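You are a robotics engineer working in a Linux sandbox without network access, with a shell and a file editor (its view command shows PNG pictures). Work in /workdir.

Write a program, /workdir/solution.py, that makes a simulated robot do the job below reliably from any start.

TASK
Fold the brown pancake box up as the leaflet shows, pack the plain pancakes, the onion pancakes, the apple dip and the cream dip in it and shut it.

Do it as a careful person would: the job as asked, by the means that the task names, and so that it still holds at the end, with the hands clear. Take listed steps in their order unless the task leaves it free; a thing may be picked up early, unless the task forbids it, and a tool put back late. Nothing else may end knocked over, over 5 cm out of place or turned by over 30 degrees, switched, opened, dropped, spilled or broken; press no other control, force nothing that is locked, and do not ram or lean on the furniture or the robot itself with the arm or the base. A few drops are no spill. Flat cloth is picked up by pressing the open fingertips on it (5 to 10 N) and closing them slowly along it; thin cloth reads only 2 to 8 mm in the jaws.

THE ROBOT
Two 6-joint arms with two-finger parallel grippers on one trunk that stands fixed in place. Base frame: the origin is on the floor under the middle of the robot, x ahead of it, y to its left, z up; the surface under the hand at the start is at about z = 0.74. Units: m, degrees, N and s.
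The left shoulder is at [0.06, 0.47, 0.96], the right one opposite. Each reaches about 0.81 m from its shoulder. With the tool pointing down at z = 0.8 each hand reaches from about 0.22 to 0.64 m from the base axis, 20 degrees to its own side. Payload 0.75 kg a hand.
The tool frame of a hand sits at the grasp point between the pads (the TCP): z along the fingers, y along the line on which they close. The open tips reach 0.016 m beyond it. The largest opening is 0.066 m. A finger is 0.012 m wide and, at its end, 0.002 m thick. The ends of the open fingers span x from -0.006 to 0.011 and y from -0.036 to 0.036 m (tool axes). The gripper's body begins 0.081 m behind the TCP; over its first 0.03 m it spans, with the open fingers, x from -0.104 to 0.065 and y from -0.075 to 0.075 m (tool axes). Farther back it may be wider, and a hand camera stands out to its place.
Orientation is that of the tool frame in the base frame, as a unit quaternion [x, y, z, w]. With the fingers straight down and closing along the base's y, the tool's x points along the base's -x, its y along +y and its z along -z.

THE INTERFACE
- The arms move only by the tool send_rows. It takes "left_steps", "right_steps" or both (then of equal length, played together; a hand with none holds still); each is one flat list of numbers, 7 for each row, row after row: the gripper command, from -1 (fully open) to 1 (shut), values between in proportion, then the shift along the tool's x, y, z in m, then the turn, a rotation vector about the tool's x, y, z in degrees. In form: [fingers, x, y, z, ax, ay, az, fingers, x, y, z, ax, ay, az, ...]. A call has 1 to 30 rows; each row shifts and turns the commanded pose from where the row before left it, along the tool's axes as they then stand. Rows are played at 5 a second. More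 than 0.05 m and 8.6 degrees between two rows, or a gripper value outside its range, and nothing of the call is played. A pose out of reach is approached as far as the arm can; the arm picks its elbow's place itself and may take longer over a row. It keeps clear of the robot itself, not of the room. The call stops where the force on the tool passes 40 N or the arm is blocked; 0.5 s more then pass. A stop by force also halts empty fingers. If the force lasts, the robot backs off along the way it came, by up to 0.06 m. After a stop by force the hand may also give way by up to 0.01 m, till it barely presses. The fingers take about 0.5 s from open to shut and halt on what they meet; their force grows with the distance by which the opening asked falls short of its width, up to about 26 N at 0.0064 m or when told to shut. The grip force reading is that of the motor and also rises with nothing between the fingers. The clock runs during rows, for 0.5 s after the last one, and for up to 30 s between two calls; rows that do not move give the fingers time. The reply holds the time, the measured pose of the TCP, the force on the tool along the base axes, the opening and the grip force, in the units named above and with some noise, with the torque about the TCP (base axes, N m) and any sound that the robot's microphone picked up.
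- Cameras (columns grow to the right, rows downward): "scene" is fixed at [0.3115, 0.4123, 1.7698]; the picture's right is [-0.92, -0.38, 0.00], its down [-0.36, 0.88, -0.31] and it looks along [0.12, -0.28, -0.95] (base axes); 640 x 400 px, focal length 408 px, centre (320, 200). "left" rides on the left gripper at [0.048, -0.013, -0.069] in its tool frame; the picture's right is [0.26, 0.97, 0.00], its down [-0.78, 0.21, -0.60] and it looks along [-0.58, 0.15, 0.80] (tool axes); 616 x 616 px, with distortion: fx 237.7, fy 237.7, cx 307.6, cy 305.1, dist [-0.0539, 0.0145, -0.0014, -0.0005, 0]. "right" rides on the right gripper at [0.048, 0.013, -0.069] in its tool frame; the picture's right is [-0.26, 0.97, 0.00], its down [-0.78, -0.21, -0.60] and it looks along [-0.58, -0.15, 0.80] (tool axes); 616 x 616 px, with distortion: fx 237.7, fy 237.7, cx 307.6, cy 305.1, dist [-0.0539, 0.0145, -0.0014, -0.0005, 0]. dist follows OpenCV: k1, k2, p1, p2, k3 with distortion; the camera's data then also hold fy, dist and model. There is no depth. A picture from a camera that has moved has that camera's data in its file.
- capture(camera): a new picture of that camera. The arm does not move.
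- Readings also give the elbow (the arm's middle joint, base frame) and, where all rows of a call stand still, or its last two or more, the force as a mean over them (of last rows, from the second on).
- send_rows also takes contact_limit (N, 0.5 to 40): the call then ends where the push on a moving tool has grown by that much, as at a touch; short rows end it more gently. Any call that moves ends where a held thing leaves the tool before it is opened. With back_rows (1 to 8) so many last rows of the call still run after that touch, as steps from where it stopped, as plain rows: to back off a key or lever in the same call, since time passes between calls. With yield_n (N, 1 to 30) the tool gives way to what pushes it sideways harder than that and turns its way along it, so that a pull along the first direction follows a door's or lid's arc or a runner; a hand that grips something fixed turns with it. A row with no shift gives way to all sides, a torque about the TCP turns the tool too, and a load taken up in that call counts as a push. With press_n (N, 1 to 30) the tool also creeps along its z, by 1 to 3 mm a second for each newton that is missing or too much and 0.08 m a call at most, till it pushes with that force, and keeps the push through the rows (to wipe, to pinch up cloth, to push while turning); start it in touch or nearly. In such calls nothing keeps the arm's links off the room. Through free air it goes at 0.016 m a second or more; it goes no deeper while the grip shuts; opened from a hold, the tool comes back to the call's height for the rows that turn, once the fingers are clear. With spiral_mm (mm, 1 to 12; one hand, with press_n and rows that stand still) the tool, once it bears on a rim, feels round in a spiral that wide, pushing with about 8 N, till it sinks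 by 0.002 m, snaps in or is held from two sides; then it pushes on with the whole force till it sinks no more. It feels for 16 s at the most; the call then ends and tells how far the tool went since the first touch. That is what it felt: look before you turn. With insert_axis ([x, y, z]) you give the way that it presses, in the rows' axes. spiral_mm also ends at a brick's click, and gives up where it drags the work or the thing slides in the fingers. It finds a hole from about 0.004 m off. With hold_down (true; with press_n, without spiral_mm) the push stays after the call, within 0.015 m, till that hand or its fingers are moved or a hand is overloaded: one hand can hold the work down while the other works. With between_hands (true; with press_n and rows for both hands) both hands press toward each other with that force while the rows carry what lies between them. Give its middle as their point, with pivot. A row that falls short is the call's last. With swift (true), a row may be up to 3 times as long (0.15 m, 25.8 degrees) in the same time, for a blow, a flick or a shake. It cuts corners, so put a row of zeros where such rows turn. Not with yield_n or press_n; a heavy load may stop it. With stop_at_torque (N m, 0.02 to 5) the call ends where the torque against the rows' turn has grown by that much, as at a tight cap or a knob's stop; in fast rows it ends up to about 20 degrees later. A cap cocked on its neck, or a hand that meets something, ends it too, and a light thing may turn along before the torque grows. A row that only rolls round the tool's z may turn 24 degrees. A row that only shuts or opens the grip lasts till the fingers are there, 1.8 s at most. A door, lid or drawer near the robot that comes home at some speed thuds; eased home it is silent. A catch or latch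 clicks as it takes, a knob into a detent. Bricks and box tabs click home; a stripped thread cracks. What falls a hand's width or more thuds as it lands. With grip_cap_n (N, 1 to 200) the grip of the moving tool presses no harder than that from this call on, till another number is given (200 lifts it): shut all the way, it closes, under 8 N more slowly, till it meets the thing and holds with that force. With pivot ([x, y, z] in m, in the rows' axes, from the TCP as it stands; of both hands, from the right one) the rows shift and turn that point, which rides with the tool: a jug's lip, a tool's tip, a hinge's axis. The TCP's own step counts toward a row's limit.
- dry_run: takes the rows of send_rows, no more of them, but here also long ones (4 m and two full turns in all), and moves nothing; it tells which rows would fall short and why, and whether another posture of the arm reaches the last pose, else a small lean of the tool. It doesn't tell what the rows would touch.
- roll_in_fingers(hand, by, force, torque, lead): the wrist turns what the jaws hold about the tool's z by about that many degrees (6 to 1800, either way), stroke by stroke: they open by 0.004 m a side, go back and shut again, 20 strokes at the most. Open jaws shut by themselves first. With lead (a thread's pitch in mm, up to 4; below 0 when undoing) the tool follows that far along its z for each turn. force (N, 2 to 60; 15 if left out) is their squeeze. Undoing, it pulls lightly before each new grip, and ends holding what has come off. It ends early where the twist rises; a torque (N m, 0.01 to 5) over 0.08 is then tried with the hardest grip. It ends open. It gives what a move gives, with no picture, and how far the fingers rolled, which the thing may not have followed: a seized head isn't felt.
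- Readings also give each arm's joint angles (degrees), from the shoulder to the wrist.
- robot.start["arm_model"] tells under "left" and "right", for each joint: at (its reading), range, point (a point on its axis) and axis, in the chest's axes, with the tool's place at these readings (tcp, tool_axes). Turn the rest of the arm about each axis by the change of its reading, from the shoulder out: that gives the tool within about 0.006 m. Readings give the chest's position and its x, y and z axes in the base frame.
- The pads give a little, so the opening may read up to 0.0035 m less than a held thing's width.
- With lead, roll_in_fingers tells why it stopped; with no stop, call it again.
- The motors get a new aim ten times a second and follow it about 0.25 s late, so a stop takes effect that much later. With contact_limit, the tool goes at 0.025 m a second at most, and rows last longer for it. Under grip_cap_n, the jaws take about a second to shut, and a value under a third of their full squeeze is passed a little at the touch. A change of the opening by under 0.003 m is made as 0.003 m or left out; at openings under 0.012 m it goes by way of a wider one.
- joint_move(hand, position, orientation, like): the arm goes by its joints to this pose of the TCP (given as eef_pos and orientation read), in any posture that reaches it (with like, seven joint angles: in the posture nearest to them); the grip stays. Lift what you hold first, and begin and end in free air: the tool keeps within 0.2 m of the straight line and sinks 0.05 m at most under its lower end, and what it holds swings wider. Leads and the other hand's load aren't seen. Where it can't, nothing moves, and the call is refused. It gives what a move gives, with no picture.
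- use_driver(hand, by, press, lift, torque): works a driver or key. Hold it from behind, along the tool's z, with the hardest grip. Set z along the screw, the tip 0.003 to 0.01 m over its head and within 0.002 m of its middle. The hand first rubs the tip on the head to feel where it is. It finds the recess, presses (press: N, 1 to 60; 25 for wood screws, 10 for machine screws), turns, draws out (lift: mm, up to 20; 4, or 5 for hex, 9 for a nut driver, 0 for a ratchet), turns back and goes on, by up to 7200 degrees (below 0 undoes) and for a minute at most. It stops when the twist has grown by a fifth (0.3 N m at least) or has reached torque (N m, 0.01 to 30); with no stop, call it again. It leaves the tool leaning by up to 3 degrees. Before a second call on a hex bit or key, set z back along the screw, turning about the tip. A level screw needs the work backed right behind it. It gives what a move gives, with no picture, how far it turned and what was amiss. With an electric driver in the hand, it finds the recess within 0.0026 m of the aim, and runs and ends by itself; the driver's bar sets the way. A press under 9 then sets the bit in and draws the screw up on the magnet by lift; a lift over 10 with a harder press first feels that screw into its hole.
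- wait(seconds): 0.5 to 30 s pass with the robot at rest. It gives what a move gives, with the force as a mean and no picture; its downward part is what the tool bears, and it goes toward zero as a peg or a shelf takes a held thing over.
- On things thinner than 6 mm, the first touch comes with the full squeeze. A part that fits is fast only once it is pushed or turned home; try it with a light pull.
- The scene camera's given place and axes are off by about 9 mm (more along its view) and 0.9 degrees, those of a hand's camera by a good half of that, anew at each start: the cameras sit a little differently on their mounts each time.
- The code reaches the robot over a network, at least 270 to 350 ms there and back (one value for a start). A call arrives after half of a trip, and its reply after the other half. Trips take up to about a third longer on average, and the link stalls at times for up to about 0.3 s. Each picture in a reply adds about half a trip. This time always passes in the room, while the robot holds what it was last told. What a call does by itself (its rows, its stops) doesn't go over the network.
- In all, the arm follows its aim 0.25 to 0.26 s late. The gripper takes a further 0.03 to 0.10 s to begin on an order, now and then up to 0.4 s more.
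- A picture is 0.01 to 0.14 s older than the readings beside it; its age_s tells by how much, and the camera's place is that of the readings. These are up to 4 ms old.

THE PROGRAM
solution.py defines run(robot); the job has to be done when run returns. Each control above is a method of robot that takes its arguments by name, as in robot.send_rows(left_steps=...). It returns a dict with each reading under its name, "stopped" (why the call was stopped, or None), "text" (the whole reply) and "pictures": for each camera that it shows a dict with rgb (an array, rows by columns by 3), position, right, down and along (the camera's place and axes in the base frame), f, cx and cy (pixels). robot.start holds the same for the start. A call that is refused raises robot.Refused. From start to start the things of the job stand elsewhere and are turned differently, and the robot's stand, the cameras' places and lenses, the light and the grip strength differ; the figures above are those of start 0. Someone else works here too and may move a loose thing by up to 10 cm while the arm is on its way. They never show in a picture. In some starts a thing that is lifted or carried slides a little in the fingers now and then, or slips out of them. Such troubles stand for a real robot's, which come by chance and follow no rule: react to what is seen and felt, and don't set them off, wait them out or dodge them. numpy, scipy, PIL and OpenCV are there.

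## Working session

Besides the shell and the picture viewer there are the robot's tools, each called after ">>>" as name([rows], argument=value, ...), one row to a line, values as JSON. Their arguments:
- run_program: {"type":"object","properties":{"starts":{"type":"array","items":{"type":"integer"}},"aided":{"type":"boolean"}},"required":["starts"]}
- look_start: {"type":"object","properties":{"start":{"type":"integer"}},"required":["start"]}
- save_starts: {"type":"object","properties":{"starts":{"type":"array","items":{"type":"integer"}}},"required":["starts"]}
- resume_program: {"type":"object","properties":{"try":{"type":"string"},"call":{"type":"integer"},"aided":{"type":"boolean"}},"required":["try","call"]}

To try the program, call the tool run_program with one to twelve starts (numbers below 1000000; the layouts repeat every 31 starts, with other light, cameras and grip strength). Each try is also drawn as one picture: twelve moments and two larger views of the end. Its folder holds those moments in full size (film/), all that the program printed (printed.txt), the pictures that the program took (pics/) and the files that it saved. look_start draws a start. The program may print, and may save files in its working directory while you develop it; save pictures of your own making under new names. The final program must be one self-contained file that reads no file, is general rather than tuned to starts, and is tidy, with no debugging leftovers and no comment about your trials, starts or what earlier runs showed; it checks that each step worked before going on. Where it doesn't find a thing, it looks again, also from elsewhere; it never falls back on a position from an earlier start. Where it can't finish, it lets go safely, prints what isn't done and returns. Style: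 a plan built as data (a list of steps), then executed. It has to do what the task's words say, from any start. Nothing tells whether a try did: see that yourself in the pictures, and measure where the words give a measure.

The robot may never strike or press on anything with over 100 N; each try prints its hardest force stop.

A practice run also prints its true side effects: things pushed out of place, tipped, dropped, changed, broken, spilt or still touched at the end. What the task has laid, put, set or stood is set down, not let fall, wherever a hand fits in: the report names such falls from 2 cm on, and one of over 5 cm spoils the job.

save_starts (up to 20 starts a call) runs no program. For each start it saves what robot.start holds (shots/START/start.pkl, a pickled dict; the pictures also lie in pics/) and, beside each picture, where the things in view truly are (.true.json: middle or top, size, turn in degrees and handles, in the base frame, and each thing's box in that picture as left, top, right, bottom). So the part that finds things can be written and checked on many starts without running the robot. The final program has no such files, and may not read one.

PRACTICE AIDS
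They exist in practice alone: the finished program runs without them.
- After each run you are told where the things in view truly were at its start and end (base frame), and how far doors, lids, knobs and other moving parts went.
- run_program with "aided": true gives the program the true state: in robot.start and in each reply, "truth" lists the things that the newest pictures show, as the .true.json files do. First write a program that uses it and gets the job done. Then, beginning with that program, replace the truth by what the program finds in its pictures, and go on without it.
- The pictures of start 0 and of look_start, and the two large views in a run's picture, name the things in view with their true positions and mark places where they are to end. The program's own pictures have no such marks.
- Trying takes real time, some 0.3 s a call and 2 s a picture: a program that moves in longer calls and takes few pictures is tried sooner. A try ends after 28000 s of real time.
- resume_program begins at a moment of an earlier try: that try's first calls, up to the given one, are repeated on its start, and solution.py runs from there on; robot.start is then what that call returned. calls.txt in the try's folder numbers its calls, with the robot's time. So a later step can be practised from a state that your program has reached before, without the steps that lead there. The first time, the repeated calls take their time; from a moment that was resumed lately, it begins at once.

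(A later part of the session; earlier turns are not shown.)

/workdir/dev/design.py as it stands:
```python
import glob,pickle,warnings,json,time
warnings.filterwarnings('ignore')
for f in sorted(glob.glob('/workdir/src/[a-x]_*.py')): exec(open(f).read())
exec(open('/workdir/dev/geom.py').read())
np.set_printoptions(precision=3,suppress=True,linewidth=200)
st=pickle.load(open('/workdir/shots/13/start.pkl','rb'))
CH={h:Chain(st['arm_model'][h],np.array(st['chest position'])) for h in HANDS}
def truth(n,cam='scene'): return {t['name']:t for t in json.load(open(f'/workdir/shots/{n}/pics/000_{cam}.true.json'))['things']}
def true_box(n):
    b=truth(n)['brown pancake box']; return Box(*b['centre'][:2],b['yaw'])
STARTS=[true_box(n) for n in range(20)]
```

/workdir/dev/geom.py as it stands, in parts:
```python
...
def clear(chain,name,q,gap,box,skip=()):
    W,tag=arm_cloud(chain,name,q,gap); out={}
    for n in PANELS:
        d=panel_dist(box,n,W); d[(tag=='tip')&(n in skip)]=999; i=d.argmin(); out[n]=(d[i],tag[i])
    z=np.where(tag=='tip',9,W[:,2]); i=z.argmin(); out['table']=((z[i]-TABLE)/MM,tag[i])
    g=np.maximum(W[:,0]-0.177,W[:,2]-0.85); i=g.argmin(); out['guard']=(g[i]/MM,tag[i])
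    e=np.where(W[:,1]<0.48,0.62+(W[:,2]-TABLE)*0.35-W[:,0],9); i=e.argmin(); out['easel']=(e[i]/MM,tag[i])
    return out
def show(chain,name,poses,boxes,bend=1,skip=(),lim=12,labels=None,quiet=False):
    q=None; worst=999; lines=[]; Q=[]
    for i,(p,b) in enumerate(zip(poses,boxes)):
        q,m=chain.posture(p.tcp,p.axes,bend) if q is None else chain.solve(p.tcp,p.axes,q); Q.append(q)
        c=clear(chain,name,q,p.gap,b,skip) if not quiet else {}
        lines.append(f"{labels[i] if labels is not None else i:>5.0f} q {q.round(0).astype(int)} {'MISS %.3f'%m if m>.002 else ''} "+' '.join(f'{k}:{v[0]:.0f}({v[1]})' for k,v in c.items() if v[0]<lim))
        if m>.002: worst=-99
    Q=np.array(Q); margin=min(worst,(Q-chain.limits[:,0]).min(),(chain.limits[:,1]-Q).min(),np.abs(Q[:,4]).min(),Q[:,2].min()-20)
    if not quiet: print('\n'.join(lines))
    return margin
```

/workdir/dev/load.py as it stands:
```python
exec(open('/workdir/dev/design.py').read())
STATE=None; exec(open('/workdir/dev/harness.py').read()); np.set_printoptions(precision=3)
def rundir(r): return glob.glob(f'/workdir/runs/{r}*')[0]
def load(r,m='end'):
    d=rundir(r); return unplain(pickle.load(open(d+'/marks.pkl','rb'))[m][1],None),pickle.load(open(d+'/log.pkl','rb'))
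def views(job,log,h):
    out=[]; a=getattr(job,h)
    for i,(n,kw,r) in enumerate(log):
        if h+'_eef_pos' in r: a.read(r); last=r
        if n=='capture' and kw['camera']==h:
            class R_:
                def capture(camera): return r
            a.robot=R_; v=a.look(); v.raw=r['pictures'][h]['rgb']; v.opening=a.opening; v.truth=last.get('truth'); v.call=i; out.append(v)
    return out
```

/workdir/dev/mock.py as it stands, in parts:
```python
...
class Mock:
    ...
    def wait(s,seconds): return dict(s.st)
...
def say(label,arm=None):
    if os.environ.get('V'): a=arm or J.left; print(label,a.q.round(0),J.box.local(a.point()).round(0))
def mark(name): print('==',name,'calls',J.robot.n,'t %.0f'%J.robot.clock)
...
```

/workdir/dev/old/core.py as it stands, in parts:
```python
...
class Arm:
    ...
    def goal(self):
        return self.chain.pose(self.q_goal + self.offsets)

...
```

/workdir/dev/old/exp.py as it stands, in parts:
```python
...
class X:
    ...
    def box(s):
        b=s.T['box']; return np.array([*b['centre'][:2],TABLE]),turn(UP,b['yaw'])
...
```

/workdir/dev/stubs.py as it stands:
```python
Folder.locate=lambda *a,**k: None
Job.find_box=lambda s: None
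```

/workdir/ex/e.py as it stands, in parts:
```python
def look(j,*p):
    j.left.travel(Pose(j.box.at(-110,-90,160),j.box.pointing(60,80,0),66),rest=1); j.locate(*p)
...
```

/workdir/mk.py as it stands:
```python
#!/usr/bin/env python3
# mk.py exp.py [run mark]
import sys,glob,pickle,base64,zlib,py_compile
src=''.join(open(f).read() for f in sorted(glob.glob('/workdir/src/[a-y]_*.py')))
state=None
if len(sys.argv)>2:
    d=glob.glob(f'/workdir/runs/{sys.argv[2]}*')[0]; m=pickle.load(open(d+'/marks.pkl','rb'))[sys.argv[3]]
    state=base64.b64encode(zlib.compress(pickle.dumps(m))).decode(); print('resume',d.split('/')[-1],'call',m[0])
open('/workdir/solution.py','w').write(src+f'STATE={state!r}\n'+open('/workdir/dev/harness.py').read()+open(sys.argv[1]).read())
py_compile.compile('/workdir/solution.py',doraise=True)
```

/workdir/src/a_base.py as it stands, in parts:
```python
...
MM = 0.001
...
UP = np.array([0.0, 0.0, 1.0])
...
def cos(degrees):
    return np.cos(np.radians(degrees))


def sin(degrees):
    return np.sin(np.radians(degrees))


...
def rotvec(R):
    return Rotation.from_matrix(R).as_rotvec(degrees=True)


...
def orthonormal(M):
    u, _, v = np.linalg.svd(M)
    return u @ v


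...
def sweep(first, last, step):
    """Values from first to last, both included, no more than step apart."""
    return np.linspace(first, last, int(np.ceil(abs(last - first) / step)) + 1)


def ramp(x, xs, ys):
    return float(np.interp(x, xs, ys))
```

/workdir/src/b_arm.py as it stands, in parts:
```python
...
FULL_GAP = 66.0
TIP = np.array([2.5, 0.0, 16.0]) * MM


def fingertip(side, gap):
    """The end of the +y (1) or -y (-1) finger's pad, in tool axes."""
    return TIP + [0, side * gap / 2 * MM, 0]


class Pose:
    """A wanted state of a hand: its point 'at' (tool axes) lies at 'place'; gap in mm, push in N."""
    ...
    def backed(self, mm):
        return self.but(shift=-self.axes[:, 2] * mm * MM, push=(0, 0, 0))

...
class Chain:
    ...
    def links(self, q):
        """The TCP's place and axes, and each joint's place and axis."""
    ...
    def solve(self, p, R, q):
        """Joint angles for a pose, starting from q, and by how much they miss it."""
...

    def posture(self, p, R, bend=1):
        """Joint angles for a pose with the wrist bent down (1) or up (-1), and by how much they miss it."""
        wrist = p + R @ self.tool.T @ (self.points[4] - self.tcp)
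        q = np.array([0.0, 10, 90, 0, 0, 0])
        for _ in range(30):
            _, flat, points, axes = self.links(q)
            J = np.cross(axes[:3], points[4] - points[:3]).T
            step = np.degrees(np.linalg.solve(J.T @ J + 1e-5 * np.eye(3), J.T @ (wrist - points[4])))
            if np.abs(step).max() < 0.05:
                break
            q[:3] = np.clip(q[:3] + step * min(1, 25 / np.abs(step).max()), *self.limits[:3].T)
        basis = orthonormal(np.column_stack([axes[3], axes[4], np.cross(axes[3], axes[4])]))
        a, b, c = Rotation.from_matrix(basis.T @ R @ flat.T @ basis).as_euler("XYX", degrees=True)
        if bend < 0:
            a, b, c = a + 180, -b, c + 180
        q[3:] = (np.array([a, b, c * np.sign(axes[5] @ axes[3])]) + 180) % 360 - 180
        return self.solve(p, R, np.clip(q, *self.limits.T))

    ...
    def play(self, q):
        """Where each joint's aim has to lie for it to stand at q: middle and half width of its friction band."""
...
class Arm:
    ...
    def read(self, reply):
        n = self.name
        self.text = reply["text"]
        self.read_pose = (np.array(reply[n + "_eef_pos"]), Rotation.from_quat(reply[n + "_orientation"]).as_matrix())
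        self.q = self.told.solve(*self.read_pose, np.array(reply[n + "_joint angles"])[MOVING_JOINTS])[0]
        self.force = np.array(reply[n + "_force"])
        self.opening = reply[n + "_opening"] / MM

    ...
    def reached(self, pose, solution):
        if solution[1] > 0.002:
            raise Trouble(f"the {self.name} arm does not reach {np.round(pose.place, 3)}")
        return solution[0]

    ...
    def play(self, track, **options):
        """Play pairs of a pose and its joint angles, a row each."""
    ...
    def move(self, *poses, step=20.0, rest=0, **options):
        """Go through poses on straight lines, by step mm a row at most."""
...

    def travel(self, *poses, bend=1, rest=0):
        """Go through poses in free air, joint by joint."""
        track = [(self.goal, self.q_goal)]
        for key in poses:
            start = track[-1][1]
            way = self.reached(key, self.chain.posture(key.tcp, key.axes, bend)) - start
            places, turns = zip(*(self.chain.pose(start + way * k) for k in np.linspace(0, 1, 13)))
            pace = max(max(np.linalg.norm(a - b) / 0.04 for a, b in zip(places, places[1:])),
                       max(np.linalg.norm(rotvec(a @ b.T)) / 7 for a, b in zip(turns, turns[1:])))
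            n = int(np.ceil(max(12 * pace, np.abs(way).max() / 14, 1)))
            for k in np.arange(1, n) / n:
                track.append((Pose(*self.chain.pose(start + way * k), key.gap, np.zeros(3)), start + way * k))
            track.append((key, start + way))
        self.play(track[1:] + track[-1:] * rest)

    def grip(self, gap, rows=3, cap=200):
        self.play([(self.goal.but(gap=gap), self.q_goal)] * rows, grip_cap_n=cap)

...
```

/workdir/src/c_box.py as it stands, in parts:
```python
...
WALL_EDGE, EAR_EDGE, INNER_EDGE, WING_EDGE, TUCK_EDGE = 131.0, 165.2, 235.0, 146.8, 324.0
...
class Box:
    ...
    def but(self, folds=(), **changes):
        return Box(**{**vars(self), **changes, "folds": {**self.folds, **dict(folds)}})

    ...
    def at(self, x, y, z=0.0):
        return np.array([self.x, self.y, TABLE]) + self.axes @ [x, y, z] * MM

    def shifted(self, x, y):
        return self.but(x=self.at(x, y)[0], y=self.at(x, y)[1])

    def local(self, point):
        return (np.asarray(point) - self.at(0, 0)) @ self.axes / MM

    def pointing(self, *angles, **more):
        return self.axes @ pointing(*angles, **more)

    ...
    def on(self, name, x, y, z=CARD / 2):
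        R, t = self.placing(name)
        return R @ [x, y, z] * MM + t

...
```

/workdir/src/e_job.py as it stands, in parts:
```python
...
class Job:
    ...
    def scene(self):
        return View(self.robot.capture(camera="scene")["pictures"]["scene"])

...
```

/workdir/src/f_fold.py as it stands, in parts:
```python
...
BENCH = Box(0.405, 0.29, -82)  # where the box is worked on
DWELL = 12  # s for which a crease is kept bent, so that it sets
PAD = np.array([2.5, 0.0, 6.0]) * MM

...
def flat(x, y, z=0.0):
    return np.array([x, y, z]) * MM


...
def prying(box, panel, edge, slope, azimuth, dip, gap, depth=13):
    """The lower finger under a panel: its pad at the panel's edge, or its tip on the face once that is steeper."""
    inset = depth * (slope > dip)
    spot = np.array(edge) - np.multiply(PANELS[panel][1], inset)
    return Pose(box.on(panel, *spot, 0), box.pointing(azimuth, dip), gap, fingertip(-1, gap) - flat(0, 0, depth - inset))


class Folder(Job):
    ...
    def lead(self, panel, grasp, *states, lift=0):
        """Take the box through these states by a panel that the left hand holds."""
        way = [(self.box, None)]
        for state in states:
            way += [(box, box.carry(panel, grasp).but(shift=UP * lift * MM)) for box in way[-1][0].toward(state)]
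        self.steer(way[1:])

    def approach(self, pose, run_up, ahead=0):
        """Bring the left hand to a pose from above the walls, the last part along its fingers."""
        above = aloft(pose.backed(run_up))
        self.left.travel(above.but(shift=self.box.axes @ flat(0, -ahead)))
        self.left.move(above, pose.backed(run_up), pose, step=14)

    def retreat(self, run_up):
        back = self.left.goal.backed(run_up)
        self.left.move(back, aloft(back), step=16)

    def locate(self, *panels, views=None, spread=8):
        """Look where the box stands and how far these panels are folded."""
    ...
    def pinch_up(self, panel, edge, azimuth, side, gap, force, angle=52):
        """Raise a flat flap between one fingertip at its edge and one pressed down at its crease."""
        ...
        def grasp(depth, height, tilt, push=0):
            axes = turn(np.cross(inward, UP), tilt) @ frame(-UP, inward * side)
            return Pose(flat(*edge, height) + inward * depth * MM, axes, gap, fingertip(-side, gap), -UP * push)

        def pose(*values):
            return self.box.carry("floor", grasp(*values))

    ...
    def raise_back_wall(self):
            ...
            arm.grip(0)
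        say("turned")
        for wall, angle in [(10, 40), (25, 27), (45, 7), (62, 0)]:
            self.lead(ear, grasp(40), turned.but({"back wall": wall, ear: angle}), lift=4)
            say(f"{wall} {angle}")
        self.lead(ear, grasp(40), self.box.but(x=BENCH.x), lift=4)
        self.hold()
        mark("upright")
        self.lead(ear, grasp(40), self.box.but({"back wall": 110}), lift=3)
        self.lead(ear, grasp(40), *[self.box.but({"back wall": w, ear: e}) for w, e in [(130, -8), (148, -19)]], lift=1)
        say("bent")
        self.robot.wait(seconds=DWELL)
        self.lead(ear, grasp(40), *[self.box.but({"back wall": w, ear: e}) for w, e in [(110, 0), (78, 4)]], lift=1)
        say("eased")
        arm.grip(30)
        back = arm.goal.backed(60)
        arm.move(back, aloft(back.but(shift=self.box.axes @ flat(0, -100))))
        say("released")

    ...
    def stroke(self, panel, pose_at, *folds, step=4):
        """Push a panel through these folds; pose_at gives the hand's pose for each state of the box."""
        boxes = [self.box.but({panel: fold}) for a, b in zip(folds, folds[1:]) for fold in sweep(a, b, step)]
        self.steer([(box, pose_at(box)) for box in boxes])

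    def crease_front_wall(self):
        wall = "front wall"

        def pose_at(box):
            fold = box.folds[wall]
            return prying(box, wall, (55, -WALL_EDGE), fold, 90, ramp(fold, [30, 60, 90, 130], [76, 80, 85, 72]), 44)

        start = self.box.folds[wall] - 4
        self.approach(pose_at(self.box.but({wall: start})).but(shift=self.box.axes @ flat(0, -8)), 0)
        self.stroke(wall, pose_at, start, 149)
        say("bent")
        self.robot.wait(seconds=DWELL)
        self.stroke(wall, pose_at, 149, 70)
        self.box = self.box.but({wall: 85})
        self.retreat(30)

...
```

View /workdir/runs/032_start13/film.png

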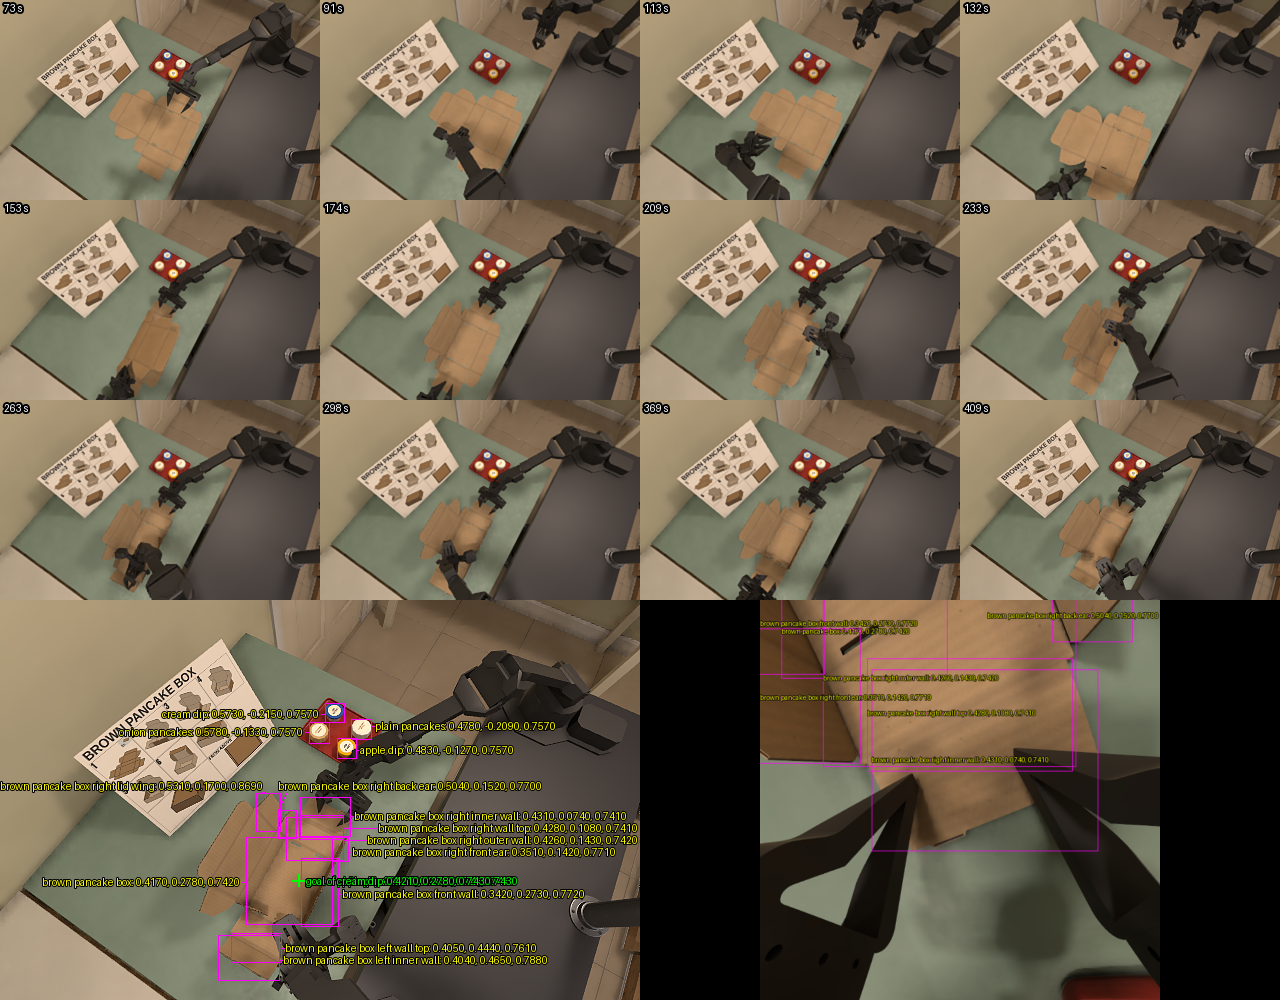

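```bash
cd /workdir
cat > ex/f.py <<'E'
def fork(j,bx,bz,dip,gap,y=0):
    return Pose(j.box.at(bx,y,bz),j.box.pointing(0,dip),gap,fingertip(1,gap))
def arc(c,r,a): return (c[0]-r*cos(a),c[1]+r*sin(a))
def main(j):
    j.box=j.box.shifted(2,5); j.box.folds.update({'back wall':74,'front wall':79,'left front ear':98,'left back ear':98,'left inner':21})
    L=j.left; O=(-103.3,1.5)
    j.approach(fork(j,-245,10,42,0),30)
    L.move(fork(j,-222,11,42,0),step=6); say('under')
    for a,r,gap in [(15,114,0),(30,107,0),(50,105,30),(75,105,55),(104,105,60)]:
        a0=np.degrees(np.arctan2(j.box.local(L.goal.place)[2]-O[1],O[0]-j.box.local(L.goal.place)[0])); r0=np.hypot(*(j.box.local(L.goal.place)[[0,2]]-O)); g0=L.goal.gap
        L.move(*[fork(j,*arc(O,ramp(b,[a0,a],[r0,r]),b),42,ramp(b,[a0,a],[g0,gap])) for b in sweep(a0,a,4)[1:]]); say(f'raise {a}')
    mark('raised')
    for p in [(-60,92,48,60),(-54,69,65,56),(-54,57,72,54),(-57,45,78,49),(-63,35,85,42),(-72,28,90,33),(-84,25,90,21)]:
        L.move(fork(j,*p),step=4,rest=1); say(f'roll {p}'); 
        if p[1] in (69,45,28): L.look()
    mark('rolled')
    L.move(fork(j,-95,25,90,10),step=3,rest=2); say('closed')
    L.grip(0); say('squeezed'); L.look(); mark('squeezed')
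    L.grip(30); say('open'); j.retreat(60); say('off'); j.scene(); say('scene')
E
./mk.py ex/f.py 032_start13 ears; python3 dev/mock.py ex/f.py 032_start13 ears
```

```text
resume 032_start13 call 113
== raised calls 9 t 25
  ! l   LIMIT 2 [  9.  19. 121.  22.  36. 173.]
TROUBLE the left arm does not reach [0.405 0.35  0.781] ['move:203', 'joints:176', 'reached:172']
== end calls 15 t 32
```

```bash
cd /workdir && sed -i 's/def fork(j,bx,bz,dip,gap,y=0)/def fork(j,bx,bz,dip,gap,y=-28)/; s/j.box.pointing(0,dip),gap,fingertip(1,gap)/j.box.pointing(0,dip,180),gap,fingertip(-1,gap)/' ex/f.py && ./mk.py ex/f.py 032_start13 ears; python3 dev/mock.py ex/f.py 032_start13 ears
```

```text
resume 032_start13 call 113
== raised calls 8 t 19
== rolled calls 18 t 31
  ! l  left front ear:4(finger@1/4)
  ! l  left front ear:4(finger@0/3)
== squeezed calls 21 t 34
== end calls 24 t 37
```

>>> resume_program(try="032_start13", call=113, aided=true)

```text
start 13: the program ran to its end; ended at 389 s after 13 calls; force stops 1, the hardest at 55 N; side effects: cake box right inner is still touched; cake box left side is still touched; cake box left inner is still touched; picture: runs/033_start13/film.png
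truly, at the start (base frame, m): brown pancake box middle [0.341, 0.166, 0.741], turned -86.0 degrees; plain pancakes middle [0.478, -0.209, 0.757], turned 86.0 degrees; brown pancake box inside top [0.345, 0.166, 0.743], turned -86.0 degrees; onion pancakes middle [0.578, -0.133, 0.757], turned 86.0 degrees; apple dip middle [0.483, -0.127, 0.757], turned 86.0 degrees; cream dip middle [0.573, -0.215, 0.757], turned 86.0 degrees; brown pancake box right front ear middle [0.251, 0.028, 0.741], turned to -0.0 degrees (shut 90.0, open 0.0); brown pancake box front wall middle [0.241, 0.159, 0.741], turned to 0.0 degrees (shut 90.0, open 0.0); brown pancake box right outer wall middle [0.35, 0.031, 0.741], turned to 0.0 degrees (shut 90.0, open 0.0); brown pancake box right wall top middle [0.352, -0.004, 0.741], turned to 0.0 degrees (shut 90.0, open 0.0); small red tray middle [0.528, -0.171, 0.746], turned 86.0 degrees; brown pancake box right inner wall middle [0.355, -0.038, 0.741], turned to 0.0 degrees (shut 90.0, open 0.0); brown pancake box right back ear middle [0.449, 0.042, 0.741], turned to 0.0 degrees (shut 90.0, open 0.0); brown pancake box back wall middle [0.441, 0.172, 0.741], turned to -0.0 degrees (shut 90.0, open 0.0); brown pancake box left front ear middle [0.233, 0.29, 0.741], turned to -0.0 degrees (shut 90.0, open 0.0); brown pancake box left outer wall middle [0.332, 0.3, 0.741], turned to 0.0 degrees (shut 90.0, open 0.0)
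truly, at the end (base frame, m): brown pancake box middle [0.416, 0.283, 0.741], turned -87.0 degrees; plain pancakes middle [0.478, -0.209, 0.757], turned 86.0 degrees; brown pancake box inside top [0.42, 0.284, 0.743], turned -87.0 degrees; onion pancakes middle [0.578, -0.133, 0.757], turned 86.0 degrees; apple dip middle [0.483, -0.127, 0.757], turned 86.0 degrees; cream dip middle [0.573, -0.215, 0.757], turned 86.0 degrees; brown pancake box right inner wall middle [0.427, 0.08, 0.741], turned to 0.1 degrees (shut 90.0, open 0.0); brown pancake box left inner wall middle [0.412, 0.352, 0.804], turned to 91.2 degrees (shut 90.0, open 0.0); brown pancake box left wall top middle [0.411, 0.383, 0.808], turned to 9.9 degrees (shut 90.0, open 0.0); brown pancake box left front ear middle [0.366, 0.374, 0.777], turned to 102.2 degrees (shut 90.0, open 0.0); brown pancake box right wall top middle [0.425, 0.114, 0.742], turned to -0.1 degrees (shut 90.0, open 0.0); brown pancake box left outer wall middle [0.41, 0.385, 0.773], turned to 92.4 degrees (shut 90.0, open 0.0); brown pancake box right outer wall middle [0.423, 0.149, 0.742], turned to 0.0 degrees (shut 90.0, open 0.0); brown pancake box right front ear middle [0.348, 0.149, 0.771], turned to -1.0 degrees (shut 90.0, open 0.0); brown pancake box front wall middle [0.341, 0.279, 0.772], turned to 79.3 degrees (shut 90.0, open 0.0); brown pancake box right back ear middle [0.5, 0.157, 0.77], turned to -1.1 degrees (shut 90.0, open 0.0)
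truly, parts that move: brown pancake box right front ear turns from 90 (shut) to 0 (open) degrees: -0 at the start, -13.6 to 0.9 on the way, -1 at the end; brown pancake box front wall turns from 90 (shut) to 0 (open) degrees: 0 at the start, 0 to 142.7 on the way, 79.3 at the end; brown pancake box right outer wall turns from 90 (shut) to 0 (open) degrees: 0 at the start, -1.7 to 1.3 on the way, 0 at the end; brown pancake box right wall top turns from 90 (shut) to 0 (open) degrees: 0 at the start, -0.2 to 0.5 on the way, -0.1 at the end; brown pancake box right inner wall turns from 90 (shut) to 0 (open) degrees: 0 at the start, -0.1 to 0.7 on the way, 0.1 at the end; brown pancake box right back ear turns from 90 (shut) to 0 (open) degrees: 0 at the start, -10.7 to 0.9 on the way, -1.1 at the end; brown pancake box back wall turns from 90 (shut) to 0 (open) degrees: -0 at the start, -0 to 78.8 on the way, 73.8 at the end; brown pancake box left front ear turns from 90 (shut) to 0 (open) degrees: -0 at the start, -13.6 to 165 on the way, 102.2 at the end
#116 under l(-228,-28,9) e(-6.1,-0.1,-1.6) F(-12,4,-5) op0.0 | d(5,6,0) liw=22 lfe=99 lbe=98
#117 raise 15 l(-217,-28,29) e(-3.4,0.2,-2.3) F(-7,6,-7) op0.0 | d(5,6,0) liw=36 lwt=6 lfe=99 lbe=98
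#118 raise 30 l(-198,-28,53) e(-2.4,0.5,-1.8) F(-5,6,-7) op0.0 | d(5,6,0) liw=44 lwt=10 low=8 lfe=99 lbe=98
#119 raise 50 l(-173,-28,81) e(-2.4,-0.1,-0.6) F(-6,8,-6) op29.5 | d(5,6,1) tilt1 liw=49 lwt=13 low=23 lfe=99 lbe=98
#120 raise 75 l(-131,-27,101) e(-0.8,1.4,-2.2) F(-6,8,-6) op54.5 | d(5,6,1) liw=43 lwt=10 low=55 lfe=99 lbe=98
#121 raise 104 l(-79,-28,103) e(-1.5,0.3,-0.8) F(-2,3,1) op60.8 | d(5,6,1) liw=40 lwt=8 lfe=99 low=85 lbe=98
== raised #121 t=380 d(5,6,1) liw=40 lwt=8 lfe=99 low=85 lbe=98
#122 roll (-60, 92, 48, 60) l(-60,-28,91) e(-0.3,0.3,-1.2) F(-3,7,-6) op60.5 | d(5,6,1) lwt=12 liw=47 lfe=108 low=93 lbe=102 fw=79
#123 roll (-54, 69, 65, 56) l(-54,-28,69) e(0.1,0.4,0.3) F(-2,0,-5) op54.9 | d(5,6,1) lwt=14 liw=76 lfe=107 low=93 lbe=101 fw=79
#125 roll (-54, 57, 72, 54) l(-54,-26,61) e(0.1,1.6,3.7) F(-5,-6,16) op55.2 | d(5,6,1) lwt=13 liw=86 lfe=108 low=93 lbe=101 fw=79
#126 STOP stopped in row 4 (left hand): the force on the tool passed its limit at 55 N (the readings are from after the stop); the commanded pose is now the measured one
TROUBLE the left arm was held up: stopped in row 4 (left hand): the force on the tool passed its limit at 55 N (the readings are from after the stop); the commanded pose is now the measured one
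== end #126 t=388 d(6,8,0) liw=91 lwt=10 lfe=102 low=92 lbe=98 fw=79
```

```bash
cd /workdir && cat > ex/g.py <<'E'
def main(j):
    wall="front wall"
    def pose_at(box):
        fold = box.folds[wall]
        return prying(box, wall, (55, -WALL_EDGE), fold, 90, ramp(fold, [30, 60, 90, 130], [76, 80, 85, 72]), 44)
    j.approach(pose_at(j.box.but({wall: 70})), 0)
    for top,T in [(143,0),(143,30),(143,60),(156,5)]:
        j.stroke(wall,pose_at,70,top); say(f'bent {top}')
        while T>0: j.robot.wait(seconds=min(T,30)); T-=30
        j.stroke(wall,pose_at,top,70); say('eased')
E
./mk.py ex/g.py 032_start13 front; python3 dev/mock.py ex/g.py 032_start13 front
```

```text
resume 032_start13 call 85
== end calls 14 t 44
```

>>> resume_program(try="032_start13", call=85, aided=true)

```text
start 13: the program ran to its end; ended at 385 s after 14 calls; force stops 0; side effects: cake box right inner is still touched; picture: runs/034_start13/film.png
truly, at the start (base frame, m): brown pancake box middle [0.341, 0.166, 0.741], turned -86.0 degrees; plain pancakes middle [0.478, -0.209, 0.757], turned 86.0 degrees; brown pancake box inside top [0.345, 0.166, 0.743], turned -86.0 degrees; onion pancakes middle [0.578, -0.133, 0.757], turned 86.0 degrees; apple dip middle [0.483, -0.127, 0.757], turned 86.0 degrees; cream dip middle [0.573, -0.215, 0.757], turned 86.0 degrees; brown pancake box right front ear middle [0.251, 0.028, 0.741], turned to -0.0 degrees (shut 90.0, open 0.0); brown pancake box front wall middle [0.241, 0.159, 0.741], turned to 0.0 degrees (shut 90.0, open 0.0); brown pancake box right outer wall middle [0.35, 0.031, 0.741], turned to 0.0 degrees (shut 90.0, open 0.0); brown pancake box right wall top middle [0.352, -0.004, 0.741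], turned to 0.0 degrees (shut 90.0, open 0.0); small red tray middle [0.528, -0.171, 0.746], turned 86.0 degrees; brown pancake box right inner wall middle [0.355, -0.038, 0.741], turned to 0.0 degrees (shut 90.0, open 0.0); brown pancake box right back ear middle [0.449, 0.042, 0.741], turned to 0.0 degrees (shut 90.0, open 0.0); brown pancake box back wall middle [0.441, 0.172, 0.741], turned to -0.0 degrees (shut 90.0, open 0.0); brown pancake box left front ear middle [0.233, 0.29, 0.741], turned to -0.0 degrees (shut 90.0, open 0.0); brown pancake box left outer wall middle [0.332, 0.3, 0.741], turned to 0.0 degrees (shut 90.0, open 0.0)
truly, at the end (base frame, m): brown pancake box middle [0.419, 0.282, 0.742], turned -88.0 degrees; plain pancakes middle [0.478, -0.209, 0.757], turned 86.0 degrees; brown pancake box inside top [0.423, 0.282, 0.743], turned -88.0 degrees; onion pancakes middle [0.578, -0.133, 0.757], turned 86.0 degrees; apple dip middle [0.483, -0.127, 0.757], turned 86.0 degrees; cream dip middle [0.573, -0.215, 0.757], turned 86.0 degrees; brown pancake box right inner wall middle [0.428, 0.078, 0.741], turned to 0.1 degrees (shut 90.0, open 0.0); brown pancake box right wall top middle [0.427, 0.113, 0.741], turned to -0.1 degrees (shut 90.0, open 0.0); brown pancake box front wall middle [0.35, 0.279, 0.773], turned to 88.2 degrees (shut 90.0, open 0.0); brown pancake box right outer wall middle [0.425, 0.147, 0.742], turned to -0.0 degrees (shut 90.0, open 0.0); brown pancake box right front ear middle [0.348, 0.149, 0.772], turned to -12.7 degrees (shut 90.0, open 0.0); brown pancake box right back ear middle [0.501, 0.155, 0.771], turned to -1.1 degrees (shut 90.0, open 0.0); brown pancake box back wall middle [0.495, 0.285, 0.772],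 turned to 77.6 degrees (shut 90.0, open 0.0); brown pancake box right lid wing middle [0.522, 0.171, 0.871], turned to 0.2 degrees (shut 90.0, open 0.0); brown pancake box left front ear middle [0.337, 0.409, 0.772], turned to -12.7 degrees (shut 90.0, open 0.0); brown pancake box lid middle [0.517, 0.286, 0.869], turned to -0.3 degrees (shut 90.0, open 0.0)
truly, parts that move: brown pancake box right front ear turns from 90 (shut) to 0 (open) degrees: -0 at the start, -29 to 0.9 on the way, -12.7 at the end; brown pancake box front wall turns from 90 (shut) to 0 (open) degrees: 0 at the start, 0 to 148.8 on the way, 88.2 at the end; brown pancake box right outer wall turns from 90 (shut) to 0 (open) degrees: 0 at the start, -1.7 to 0.5 on the way, -0 at the end; brown pancake box right wall top turns from 90 (shut) to 0 (open) degrees: 0 at the start, -0.2 to 0.5 on the way, -0.1 at the end; brown pancake box right inner wall turns from 90 (shut) to 0 (open) degrees: 0 at the start, -0.1 to 0.7 on the way, 0.1 at the end; brown pancake box right back ear turns from 90 (shut) to 0 (open) degrees: 0 at the start, -10.7 to 0.9 on the way, -1.1 at the end; brown pancake box back wall turns from 90 (shut) to 0 (open) degrees: -0 at the start, -0 to 78 on the way, 77.6 at the end; brown pancake box left front ear turns from 90 (shut) to 0 (open) degrees: -0 at the start, -29 to 0.5 on the way, -12.7 at the end
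#88 bent 143 l(58,-35,32) e(2.6,-4.6,-0.2) F(-9,-11,11) op44.7 | d(5,6,-0) fw=138 rfe=-3 bw=78 lfe=-3
#89 eased l(57,-93,57) e(1.6,-1.4,-1.9) F(7,7,-4) op44.0 | d(5,6,-0) fw=85 bw=78
#90 bent 143 l(57,-34,32) e(2.0,-3.1,0.2) F(-7,-10,12) op44.7 | d(5,6,-0) fw=139 rfe=-3 bw=78 lfe=-3
#92 eased l(56,-92,57) e(1.4,-0.3,-2.0) F(7,7,-6) op44.0 | d(5,7,-1) fw=85 bw=78
#93 bent 143 l(58,-33,33) e(2.9,-2.4,1.0) F(-7,-10,12) op44.4 | d(5,7,-1) fw=138 rfe=-3 bw=78 lfe=-3
#96 eased l(56,-93,57) e(0.9,-1.5,-2.0) F(7,7,-5) op44.0 | d(5,7,-1) fw=85 bw=78
#97 bent 156 l(59,-26,30) e(3.7,-1.3,6.9) F(-12,-16,27) op44.7 | d(8,12,-2) fw=143 rfe=-10 bw=78 lfe=-10
#99 eased l(56,-91,57) e(0.9,0.2,-2.7) F(7,7,-5) op44.0 | d(8,12,-2) fw=88 rfe=-13 bw=78 lfe=-13
== end #99 t=385 d(8,12,-2) fw=88 rfe=-13 bw=78 lfe=-13
```

```bash
cd /workdir
python3 - <<'E'
s=open('src/f_fold.py').read()
a=s.index('        self.lead(ear, grasp(40), self.box.but({"back wall": 110}), lift=3)')
b=s.index('        arm.grip(30)')
s=s[:a]+'''        self.lead(ear, grasp(40), *[self.box.but({"back wall": w, ear: e}) for w, e in [(110, 0), (128, -6), (110, 0), (72, 4)]], lift=2)
        say("eased")
'''+s[b:]
a=s.index('    def crease_front_wall(self):')
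s=s[:a]+'''    def behind_wall(self, wall):
        """Where the fingertip has to be to push a long wall inward, for each state of the box."""
        def front(box):
            fold = box.folds[wall]
            return prying(box, wall, (55, -WALL_EDGE), fold, 90, ramp(fold, [30, 60, 90, 130], [76, 80, 85, 72]), 44)

        def back(box):
            fold = box.folds[wall]
            axes = box.pointing(ramp(fold, [80, 140], [-50, -25]), ramp(fold, [85, 140], [26, 60]), 180)
            return Pose(box.on(wall, -78, 118, -2), axes, 0)

        return {"front wall": front, "back wall": back}[wall]

    def push_wall(self, wall, start, end, force=0):
        pose_at = self.behind_wall(wall)
        if wall == "front wall":
            self.approach(pose_at(self.box.but({wall: start})).but(shift=self.box.axes @ flat(0, -8)), 0)
        else:
            self.approach(pose_at(self.box.but({wall: start})), 90)
        say("behind")
        self.stroke(wall, pose_at, start, end)
        if force:
            self.left.move(self.left.goal.but(push=-UP * force), rest=3)
        say("bent")
        self.stroke(wall, pose_at, end, 96)
        self.stroke(wall, pose_at, 96, 74, step=2)
        say("eased")
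        self.box = self.box.but({wall: 86})
        self.retreat(30 if wall == "front wall" else 90)

    def swing_ear(self, end):
        ear, s = f"left {end} ear", {"front": -1, "back": 1}[end]

        def pose_at(box):
            fold = box.folds[ear]
            azimuth, dip = (ramp(fold, [0, 150], ends) for ends in {"front": [(-5, -22), (64, 58)], "back": [(-10, 38), (43, 60)]}[end])
            away = ramp(fold, [0, 50], [12, 4])
            return Pose(box.on(ear, -150, s * 85, -away), box.pointing(azimuth, dip), 0)

        start = -22
        self.approach(pose_at(self.box.but({ear: start})), 70, 80 * (end == 'back'))
        say("behind")
        self.stroke(ear, pose_at, start, 147, step=5)
        self.left.grip(0)
        say("swung")
        self.stroke(ear, pose_at, 147, 70, step=4)
        say("eased")
        self.box = self.box.but({ear: 88})
        self.retreat(70)
'''
s=s.replace('DWELL = 12  # s for which a crease is kept bent, so that it sets\n','')
open('src/f_fold.py','w').write(s)
E
cat > ex/e.py <<'E'
def look(j,*p):
    j.left.travel(Pose(j.box.at(-110,-90,160),j.box.pointing(60,80,0),66),rest=1); j.locate(*p)
def main(j):
    j.push_wall('back wall',66,146,22); look(j,'back wall','left back ear'); mark('back')
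    j.pinch_up('front wall',(55,-WALL_EDGE),90,1,65,10,46); j.locate('front wall')
    j.push_wall('front wall',17,146,22); look(j,'front wall','back wall'); mark('front')
    j.pinch_up('left inner',(-237.7,-32),0,-1,65,9); look(j,'front wall','back wall','left inner'); mark('inner')
    j.swing_ear('back'); j.swing_ear('front'); mark('swung')
    j.push_wall('back wall',72,93); j.push_wall('front wall',72,93)
    look(j,'front wall','back wall','left inner','left front ear','left back ear'); mark('ears')
E
python3 dev/mock.py ex/e.py 032_start13 back
```

```text
TROUBLE the left arm does not reach [0.539 0.433 0.855] ['push_wall:169', 'approach:43', 'travel2:69', 'travel:213', 'reached:172']
== end calls 0 t 0
```

```bash
cd /workdir && cat > /tmp/s.py <<'E'
exec(open('/workdir/dev/design.py').read())
B=BENCH
res=[]
for roll in (0,45,90,135,180,-135,-90,-45):
 for az0 in (-20,-35,-50):
  for d0 in (22,30,40):
   for az1,d1 in ((-10,60),(-30,60),(-10,45),(-30,75)):
    q=None; m=999; cl=(999,)
    for fold,back in [(70,70),(70,0),(80,0),(95,0),(110,0),(125,0),(146,0)]:
        box=B.but({'back wall':max(fold,76)})
        p=Pose(B.but({'back wall':fold}).on('back wall',-80,118,-2),B.pointing(ramp(fold,[80,140],[az0,az1]),ramp(fold,[85,140],[d0,d1]),roll),0).backed(back)
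        q,miss=CH['left'].posture(p.tcp,p.axes) if q is None else CH['left'].solve(p.tcp,p.axes,q)
        L=CH['left'].limits; m=min(m,(q-L[:,0]).min(),(L[:,1]-q).min(),abs(q[4])-10,q[2]-25,-99 if miss>.002 else 99)
        if m<0: break
        c=clear(CH['left'],'left',q,0,box,('back wall','left back ear'))
        cl=min(cl,min((v[0],k,v[1],fold) for k,v in c.items() if not (k in('back wall','left back ear','floor') and v[1] in('finger','tip'))))
    if m>0: res.append((round(min(cl[0],m*2),1),round(m),cl[1:],roll,az0,d0,az1,d1))
for r in sorted(res,key=lambda r:-r[0])[:20]: print(r)
E
python3 /tmp/s.py
```

```text
(np.float64(3.6), 5, ('table', np.str_('d405'), 70), 45, -35, 22, -30, 60)
(np.float64(1.9), 5, ('left wing', np.str_('rail'), 70), -135, -35, 22, -30, 60)
(np.float64(1.9), 5, ('left wing', np.str_('rail'), 70), -135, -35, 22, -10, 45)
(np.float64(1.9), 5, ('left wing', np.str_('rail'), 70), -135, -35, 22, -30, 75)
(np.float64(1.6), 5, ('left wing', np.str_('rail'), 95), 45, -35, 22, -30, 75)
(np.float64(1.1), 5, ('left wing', np.str_('tip'), 125), 45, -35, 22, -10, 45)
(np.float64(0.8), 5, ('left wing', np.str_('tip'), 125), 45, -35, 22, -10, 60)
(np.float64(0.4), 12, ('left wing', np.str_('rail'), 95), 45, -35, 30, -10, 45)
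(np.float64(0.0), 16, ('left wing', np.str_('finger'), 95), 0, -20, 22, -10, 60)
(np.float64(0.0), 16, ('left wing', np.str_('tip'), 70), 0, -20, 22, -30, 60)
(np.float64(0.0), 16, ('left wing', np.str_('tip'), 70), 0, -20, 22, -10, 45)
(np.float64(0.0), 16, ('left wing', np.str_('finger'), 95), 0, -20, 22, -30, 75)
(np.float64(0.0), 21, ('left wing', np.str_('finger'), 95), 0, -20, 30, -10, 60)
(np.float64(0.0), 21, ('left wing', np.str_('finger'), 95), 0, -20, 30, -30, 60)
(np.float64(0.0), 21, ('left wing', np.str_('finger'), 95), 0, -20, 30, -10, 45)
(np.float64(0.0), 21, ('left wing', np.str_('finger'), 95), 0, -20, 30, -30, 75)
(np.float64(0.0), 27, ('left wing', np.str_('tip'), 70), 0, -20, 40, -10, 60)
(np.float64(0.0), 27, ('left wing', np.str_('finger'), 95), 0, -20, 40, -30, 60)
(np.float64(0.0), 27, ('left wing', np.str_('finger'), 95), 0, -20, 40, -10, 45)
(np.float64(0.0), 25, ('left wing', np.str_('finger'), 95), 0, -20, 40, -30, 75)
```

```bash
cd /workdir && python3 - <<'E'
s=open('src/f_fold.py').read()
a=s.index('        def back(box):')
b=s.index('        return {"front wall": front')
s=s[:a]+'''        def back(box):
            fold = box.folds[wall]
            axes = box.pointing(ramp(fold, [95, 122], [-12, -25]), ramp(fold, [95, 122, 134], [25, 55, 68]))
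            spot = ramp(fold, [120, 134], [-135, -78]), ramp(fold, [120, 134], [212, 123])
            return Pose(box.on(wall, *spot, ramp(fold, [95, 122], [-9, -3])), axes, 0)

'''+s[b:]
s=s.replace('''            self.approach(pose_at(self.box.but({wall: start})), 90)''','''            self.approach(pose_at(self.box.but({wall: start})), 50)''').replace('30 if wall == "front wall" else 90','30 if wall == "front wall" else 50')
s=s.replace('''        self.stroke(wall, pose_at, end, 96)
        self.stroke(wall, pose_at, 96, 74, step=2)''','''        self.stroke(wall, pose_at, end, 92)
        self.stroke(wall, pose_at, 92, 74, step=2)''').replace('self.stroke(wall, pose_at, start, end)\n        if force','self.stroke(wall, pose_at, start, end, step=3)\n        if force')
open('src/f_fold.py','w').write(s)
E
python3 dev/mock.py ex/e.py 032_start13 back
```

```text
  ! l push_wall:170/approach:43 left wing:0(tip@34/46)
  ! l look:2 left wing:0(tip@15/47) lid:1(tip@16/47) tuck:1(finger@18/47)
== back calls 11 t 44
  ! l pinch_up:83 lid:0(body@11/12) right wing:5(body@11/12) tuck:0(forearm@11/12)
  ! l pinch_up:85 lid:0(body@0/6) right wing:5(body@0/6)
== front calls 28 t 91
  ! l pinch_up:83 left wing:0(d405@9/13) lid:0(d405@11/13) left front ear:2(cam@12/13) front wall:6(cam@12/13)
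  ! l pinch_up:85 lid:0(d405@0/7) left front ear:3(cam@0/7) left wing:0(d405@0/7)
  ! l pinch_up:87 left wing:1(d405@0/3)
  ! l pinch_up:88 left wing:1(d405@0/8)
== inner calls 37 t 116
  ! l swing_ear:194/stroke:149  Q5 16
  ! l swing_ear:195  Q5 16
  ! l swing_ear:197/stroke:149  Q5 16
  ! l swing_ear:192/approach:44 left front ear:8(finger@8/9) guard:2(d405@8/9)
  ! l swing_ear:194/stroke:149 left front ear:6(finger@34/35) guard:2(d405@0/35) left back ear:3(finger@31/35)
  ! l swing_ear:195 left front ear:6(finger@0/3) left back ear:7(finger@0/3)
  ! l swing_ear:197/stroke:149 left front ear:6(finger@0/21) left back ear:3(finger@4/21)
== swung calls 52 t 169
  ! l push_wall:170/approach:43 left wing:6(tip@2/6)
  ! l push_wall:168/approach:43 left wing:0(tip@5/42) lid:0(tip@8/42) tuck:0(cam@14/42)
== ears calls 66 t 203
== end calls 66 t 203
```

```bash
cd /workdir && python3 - <<'E'
s=open('src/b_arm.py').read()
a=s.index('    def posture(self, p, R, bend=1):')
b=s.index('        basis = orthonormal(np.column_stack([axes[3]')
s=s[:a]+'''    def placed(self, q, at, place):
        """These joint angles, with shoulder and elbow changed so that a point of the hand comes to a place."""
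        q = np.array(q, float)
        for _ in range(30):
            p, R, points, axes = self.links(q)
            J = np.cross(axes[:3], p + R @ at - points[:3]).T
            step = np.degrees(np.linalg.solve(J.T @ J + 1e-5 * np.eye(3), J.T @ (place - p - R @ at)))
            if np.abs(step).max() < 0.02:
                break
            q[:3] = np.clip(q[:3] + step * min(1, 25 / np.abs(step).max()), *self.limits[:3].T)
        return q

    def posture(self, p, R):
        """Joint angles for a pose with the wrist bent down, and by how much they miss it."""
        wrist = self.tool.T @ (self.points[4] - self.tcp)
        q = self.placed([0, 10, 90, 0, 0, 0], wrist, p + R @ wrist)
        _, flat, _, axes = self.links(q)
'''+s[b:]
s=s.replace('''        if bend < 0:
            a, b, c = a + 180, -b, c + 180
''','')
a=s.index('    def travel(self')
b=s.index('    def grip(self')
s=s[:a]+'''    def travel(self, *poses, rest=0):
        """Go through poses in free air: the hand on straight lines, the wrist joint by joint."""
        track = [(self.goal, self.q_goal)]
        for key in poses:
            start, end = track[-1][1], self.reached(key, self.chain.posture(key.tcp, key.axes))
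            first, last = (p + R @ PALM for p, R in map(self.chain.pose, (start, end)))
            way = [self.chain.placed(start + (end - start) * k, PALM, first + (last - first) * k) for k in np.linspace(0, 1, 17)]
            places, turns = zip(*map(self.chain.pose, way))
            rows = np.cumsum([0] + [max(np.linalg.norm(places[i + 1] - places[i]) / 0.04, np.abs(way[i + 1] - way[i]).max() / 14,
                                        np.linalg.norm(rotvec(turns[i + 1] @ turns[i].T)) / 7, 1e-3) for i in range(16)])
            for row in sweep(0, rows[-1], 1)[1:-1]:
                q = np.array([np.interp(row, rows, angles) for angles in np.transpose(way)])
                track.append((Pose(*self.chain.pose(q), key.gap, np.zeros(3)), q))
            track.append((key, end))
        self.play(track[1:] + track[-1:] * rest)

'''+s[b:]
s=s.replace('TIP = np.array([2.5, 0.0, 16.0]) * MM\n','TIP = np.array([2.5, 0.0, 16.0]) * MM\nPALM = np.array([0.0, 0.0, -50.0]) * MM\n')
open('src/b_arm.py','w').write(s)
s=open('src/f_fold.py').read()
s=s.replace("start})), 50)","start})), 110)").replace('else 50)','else 110)')
open('src/f_fold.py','w').write(s)
s=open('dev/design.py').read()
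s=open('dev/geom.py').read().replace("chain.posture(p.tcp,p.axes,bend)","chain.posture(p.tcp,p.axes)")
open('dev/geom.py','w').write(s)
E
cat > ex/e.py <<'E'
def look(j,*p):
    j.left.travel(Pose(j.box.at(-110,-90,160),j.box.pointing(60,80,0),66),rest=1); j.locate(*p)
def fork(j,bx,bz,dip,gap,y=-28):
    return Pose(j.box.at(bx,y,bz),j.box.pointing(0,dip,180),gap,fingertip(-1,gap))
def arc(c,r,a): return (c[0]-r*cos(a),c[1]+r*sin(a))
def side(j):
    L=j.left; O=(-103.3,1.5)
    j.approach(fork(j,-245,10,42,0),30)
    L.move(fork(j,-224,13,42,0),step=6); say('under')
    for a,r,gap in [(15,114,0),(30,107,0),(50,105,30),(75,105,55),(102,105,60)]:
        a0=np.degrees(np.arctan2(j.box.local(L.goal.place)[2]-O[1],O[0]-j.box.local(L.goal.place)[0])); r0=np.hypot(*(j.box.local(L.goal.place)[[0,2]]-O)); g0=L.goal.gap
        L.move(*[fork(j,*arc(O,ramp(b,[a0,a],[r0,r]),b),42,ramp(b,[a0,a],[g0,gap])) for b in sweep(a0,a,4)[1:]]); say(f'raise {a}')
    mark('raised')
    for p in [(-68,92,42,58),(-62,72,55,54),(-62,57,68,47),(-66,45,78,41),(-72,37,85,34),(-80,31,90,26),(-88,28,90,18)]:
        L.move(fork(j,*p),step=4,rest=1); say(f'roll {p}'); 
        if p[1] in (72,45,31): L.look()
    mark('rolled')
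    L.move(fork(j,-95,25,90,10),step=3,rest=2); say('closed')
    L.grip(0); say('squeezed'); L.look(); mark('squeezed')
    L.grip(30); say('open'); j.retreat(60); say('off'); j.scene(); say('scene')
def main(j):
    j.push_wall('back wall',68,146,22); look(j,'back wall'); mark('back')
    j.swing_ear('back'); j.swing_ear('front'); mark('swung')
    j.push_wall('back wall',72,93); look(j,'front wall','back wall','left inner'); j.push_wall('front wall',72,93)
    mark('ears'); side(j)
E
python3 dev/mock.py ex/e.py 032_start13 inner
```

```text
== back calls 11 t 44
  ! l swing_ear:194/stroke:149  Q5 18
  ! l swing_ear:195  Q5 18
  ! l swing_ear:197/stroke:149  Q5 18
  ! l swing_ear:194/stroke:149 left front ear:6(finger@34/35) left back ear:3(finger@31/35)
  ! l swing_ear:195 left front ear:6(finger@0/3) left back ear:7(finger@0/3)
  ! l swing_ear:197/stroke:149 left front ear:6(finger@0/21) left back ear:2(finger@4/21)
== swung calls 26 t 97
== ears calls 40 t 132
== raised calls 48 t 150
  ! l side:15 left wing:0(d405@3/6)
  ! l side:15 left wing:0(d405@0/5)
  ! l side:15 lid:0(d405@2/4) left wing:0(d405@0/4) tuck:6(d405@2/4)
  ! l side:15 lid:0(d405@0/3) tuck:3(d405@1/3) left wing:0(d405@0/3)
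  ! l side:15 lid:0(d405@0/3) tuck:3(d405@0/3) left wing:0(d405@0/3)
  ! l side:15 lid:0(d405@0/3) tuck:4(d405@0/3) left wing:0(d405@0/3)
== rolled calls 58 t 162
  ! l side:18 lid:0(d405@0/4) tuck:7(d405@0/4) left wing:0(d405@0/4)
  ! l side:19 lid:0(d405@0/3) tuck:8(d405@0/3) left front ear:7(finger@0/3) left wing:0(d405@0/3)
== squeezed calls 61 t 165
  ! l side:20 lid:0(d405@0/3) tuck:8(d405@0/3) left wing:0(d405@0/3)
  ! l side:20/retreat:48 lid:0(d405@0/6) tuck:3(d405@2/6) left wing:0(d405@0/6)
== end calls 64 t 168
```

```bash
cd /workdir && sed -i 's/y=-28/y=-20/; s/pointing(0,dip,180),gap/pointing(0,dip,180,14),gap/' ex/e.py && python3 dev/mock.py ex/e.py 032_start13 inner | tail -n +8;  sed -i 's/dip,180,14)/dip,180,-14)/' ex/e.py && python3 dev/mock.py ex/e.py 032_start13 inner | tail -n +8
```

```text
== swung calls 26 t 97
== ears calls 40 t 132
== raised calls 48 t 151
  ! l side:15  Q5 20
  ! l side:15  Q5 14
  ! l side:15  Q5 14
  ! l side:15  Q5 16
  ! l side:15 left front ear:8(finger@1/3) Q5 16
== rolled calls 58 t 162
  ! l side:18 left front ear:5(finger@1/4) Q5 15
  ! l side:19 left front ear:1(finger@0/3) Q5 15
== squeezed calls 61 t 165
  ! l side:20  Q5 15
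  ! l side:20/retreat:48  Q5 18
== end calls 64 t 169
== swung calls 26 t 97
== ears calls 40 t 132
  ! l side:8/approach:43 tuck:2(d405@7/15) lid:5(d405@7/15) left wing:0(d405@8/15)
== raised calls 48 t 150
  ! l side:15 left wing:0(d405@2/6)
  ! l side:15 left wing:0(d405@0/6)
  ! l side:15 left wing:0(d405@0/5) lid:4(d405@3/5)
  ! l side:15 lid:0(d405@0/4) left wing:0(d405@0/4)
  ! l side:15 lid:0(d405@0/3) left wing:0(d405@0/3)
  ! l side:15 lid:0(d405@0/3) left wing:0(d405@0/3)
  ! l side:15 lid:0(d405@0/3) left wing:0(d405@0/3)
== rolled calls 58 t 162
  ! l side:18 lid:0(d405@0/4) left wing:0(d405@0/4)
  ! l side:19 lid:0(d405@0/3) left wing:0(d405@0/3)
== squeezed calls 61 t 165
  ! l side:20 lid:0(d405@0/3) left wing:0(d405@0/3)
  ! l side:20/retreat:48 lid:0(d405@0/6) left wing:0(d405@0/6) tuck:0(d405@5/6)
== end calls 64 t 168
```

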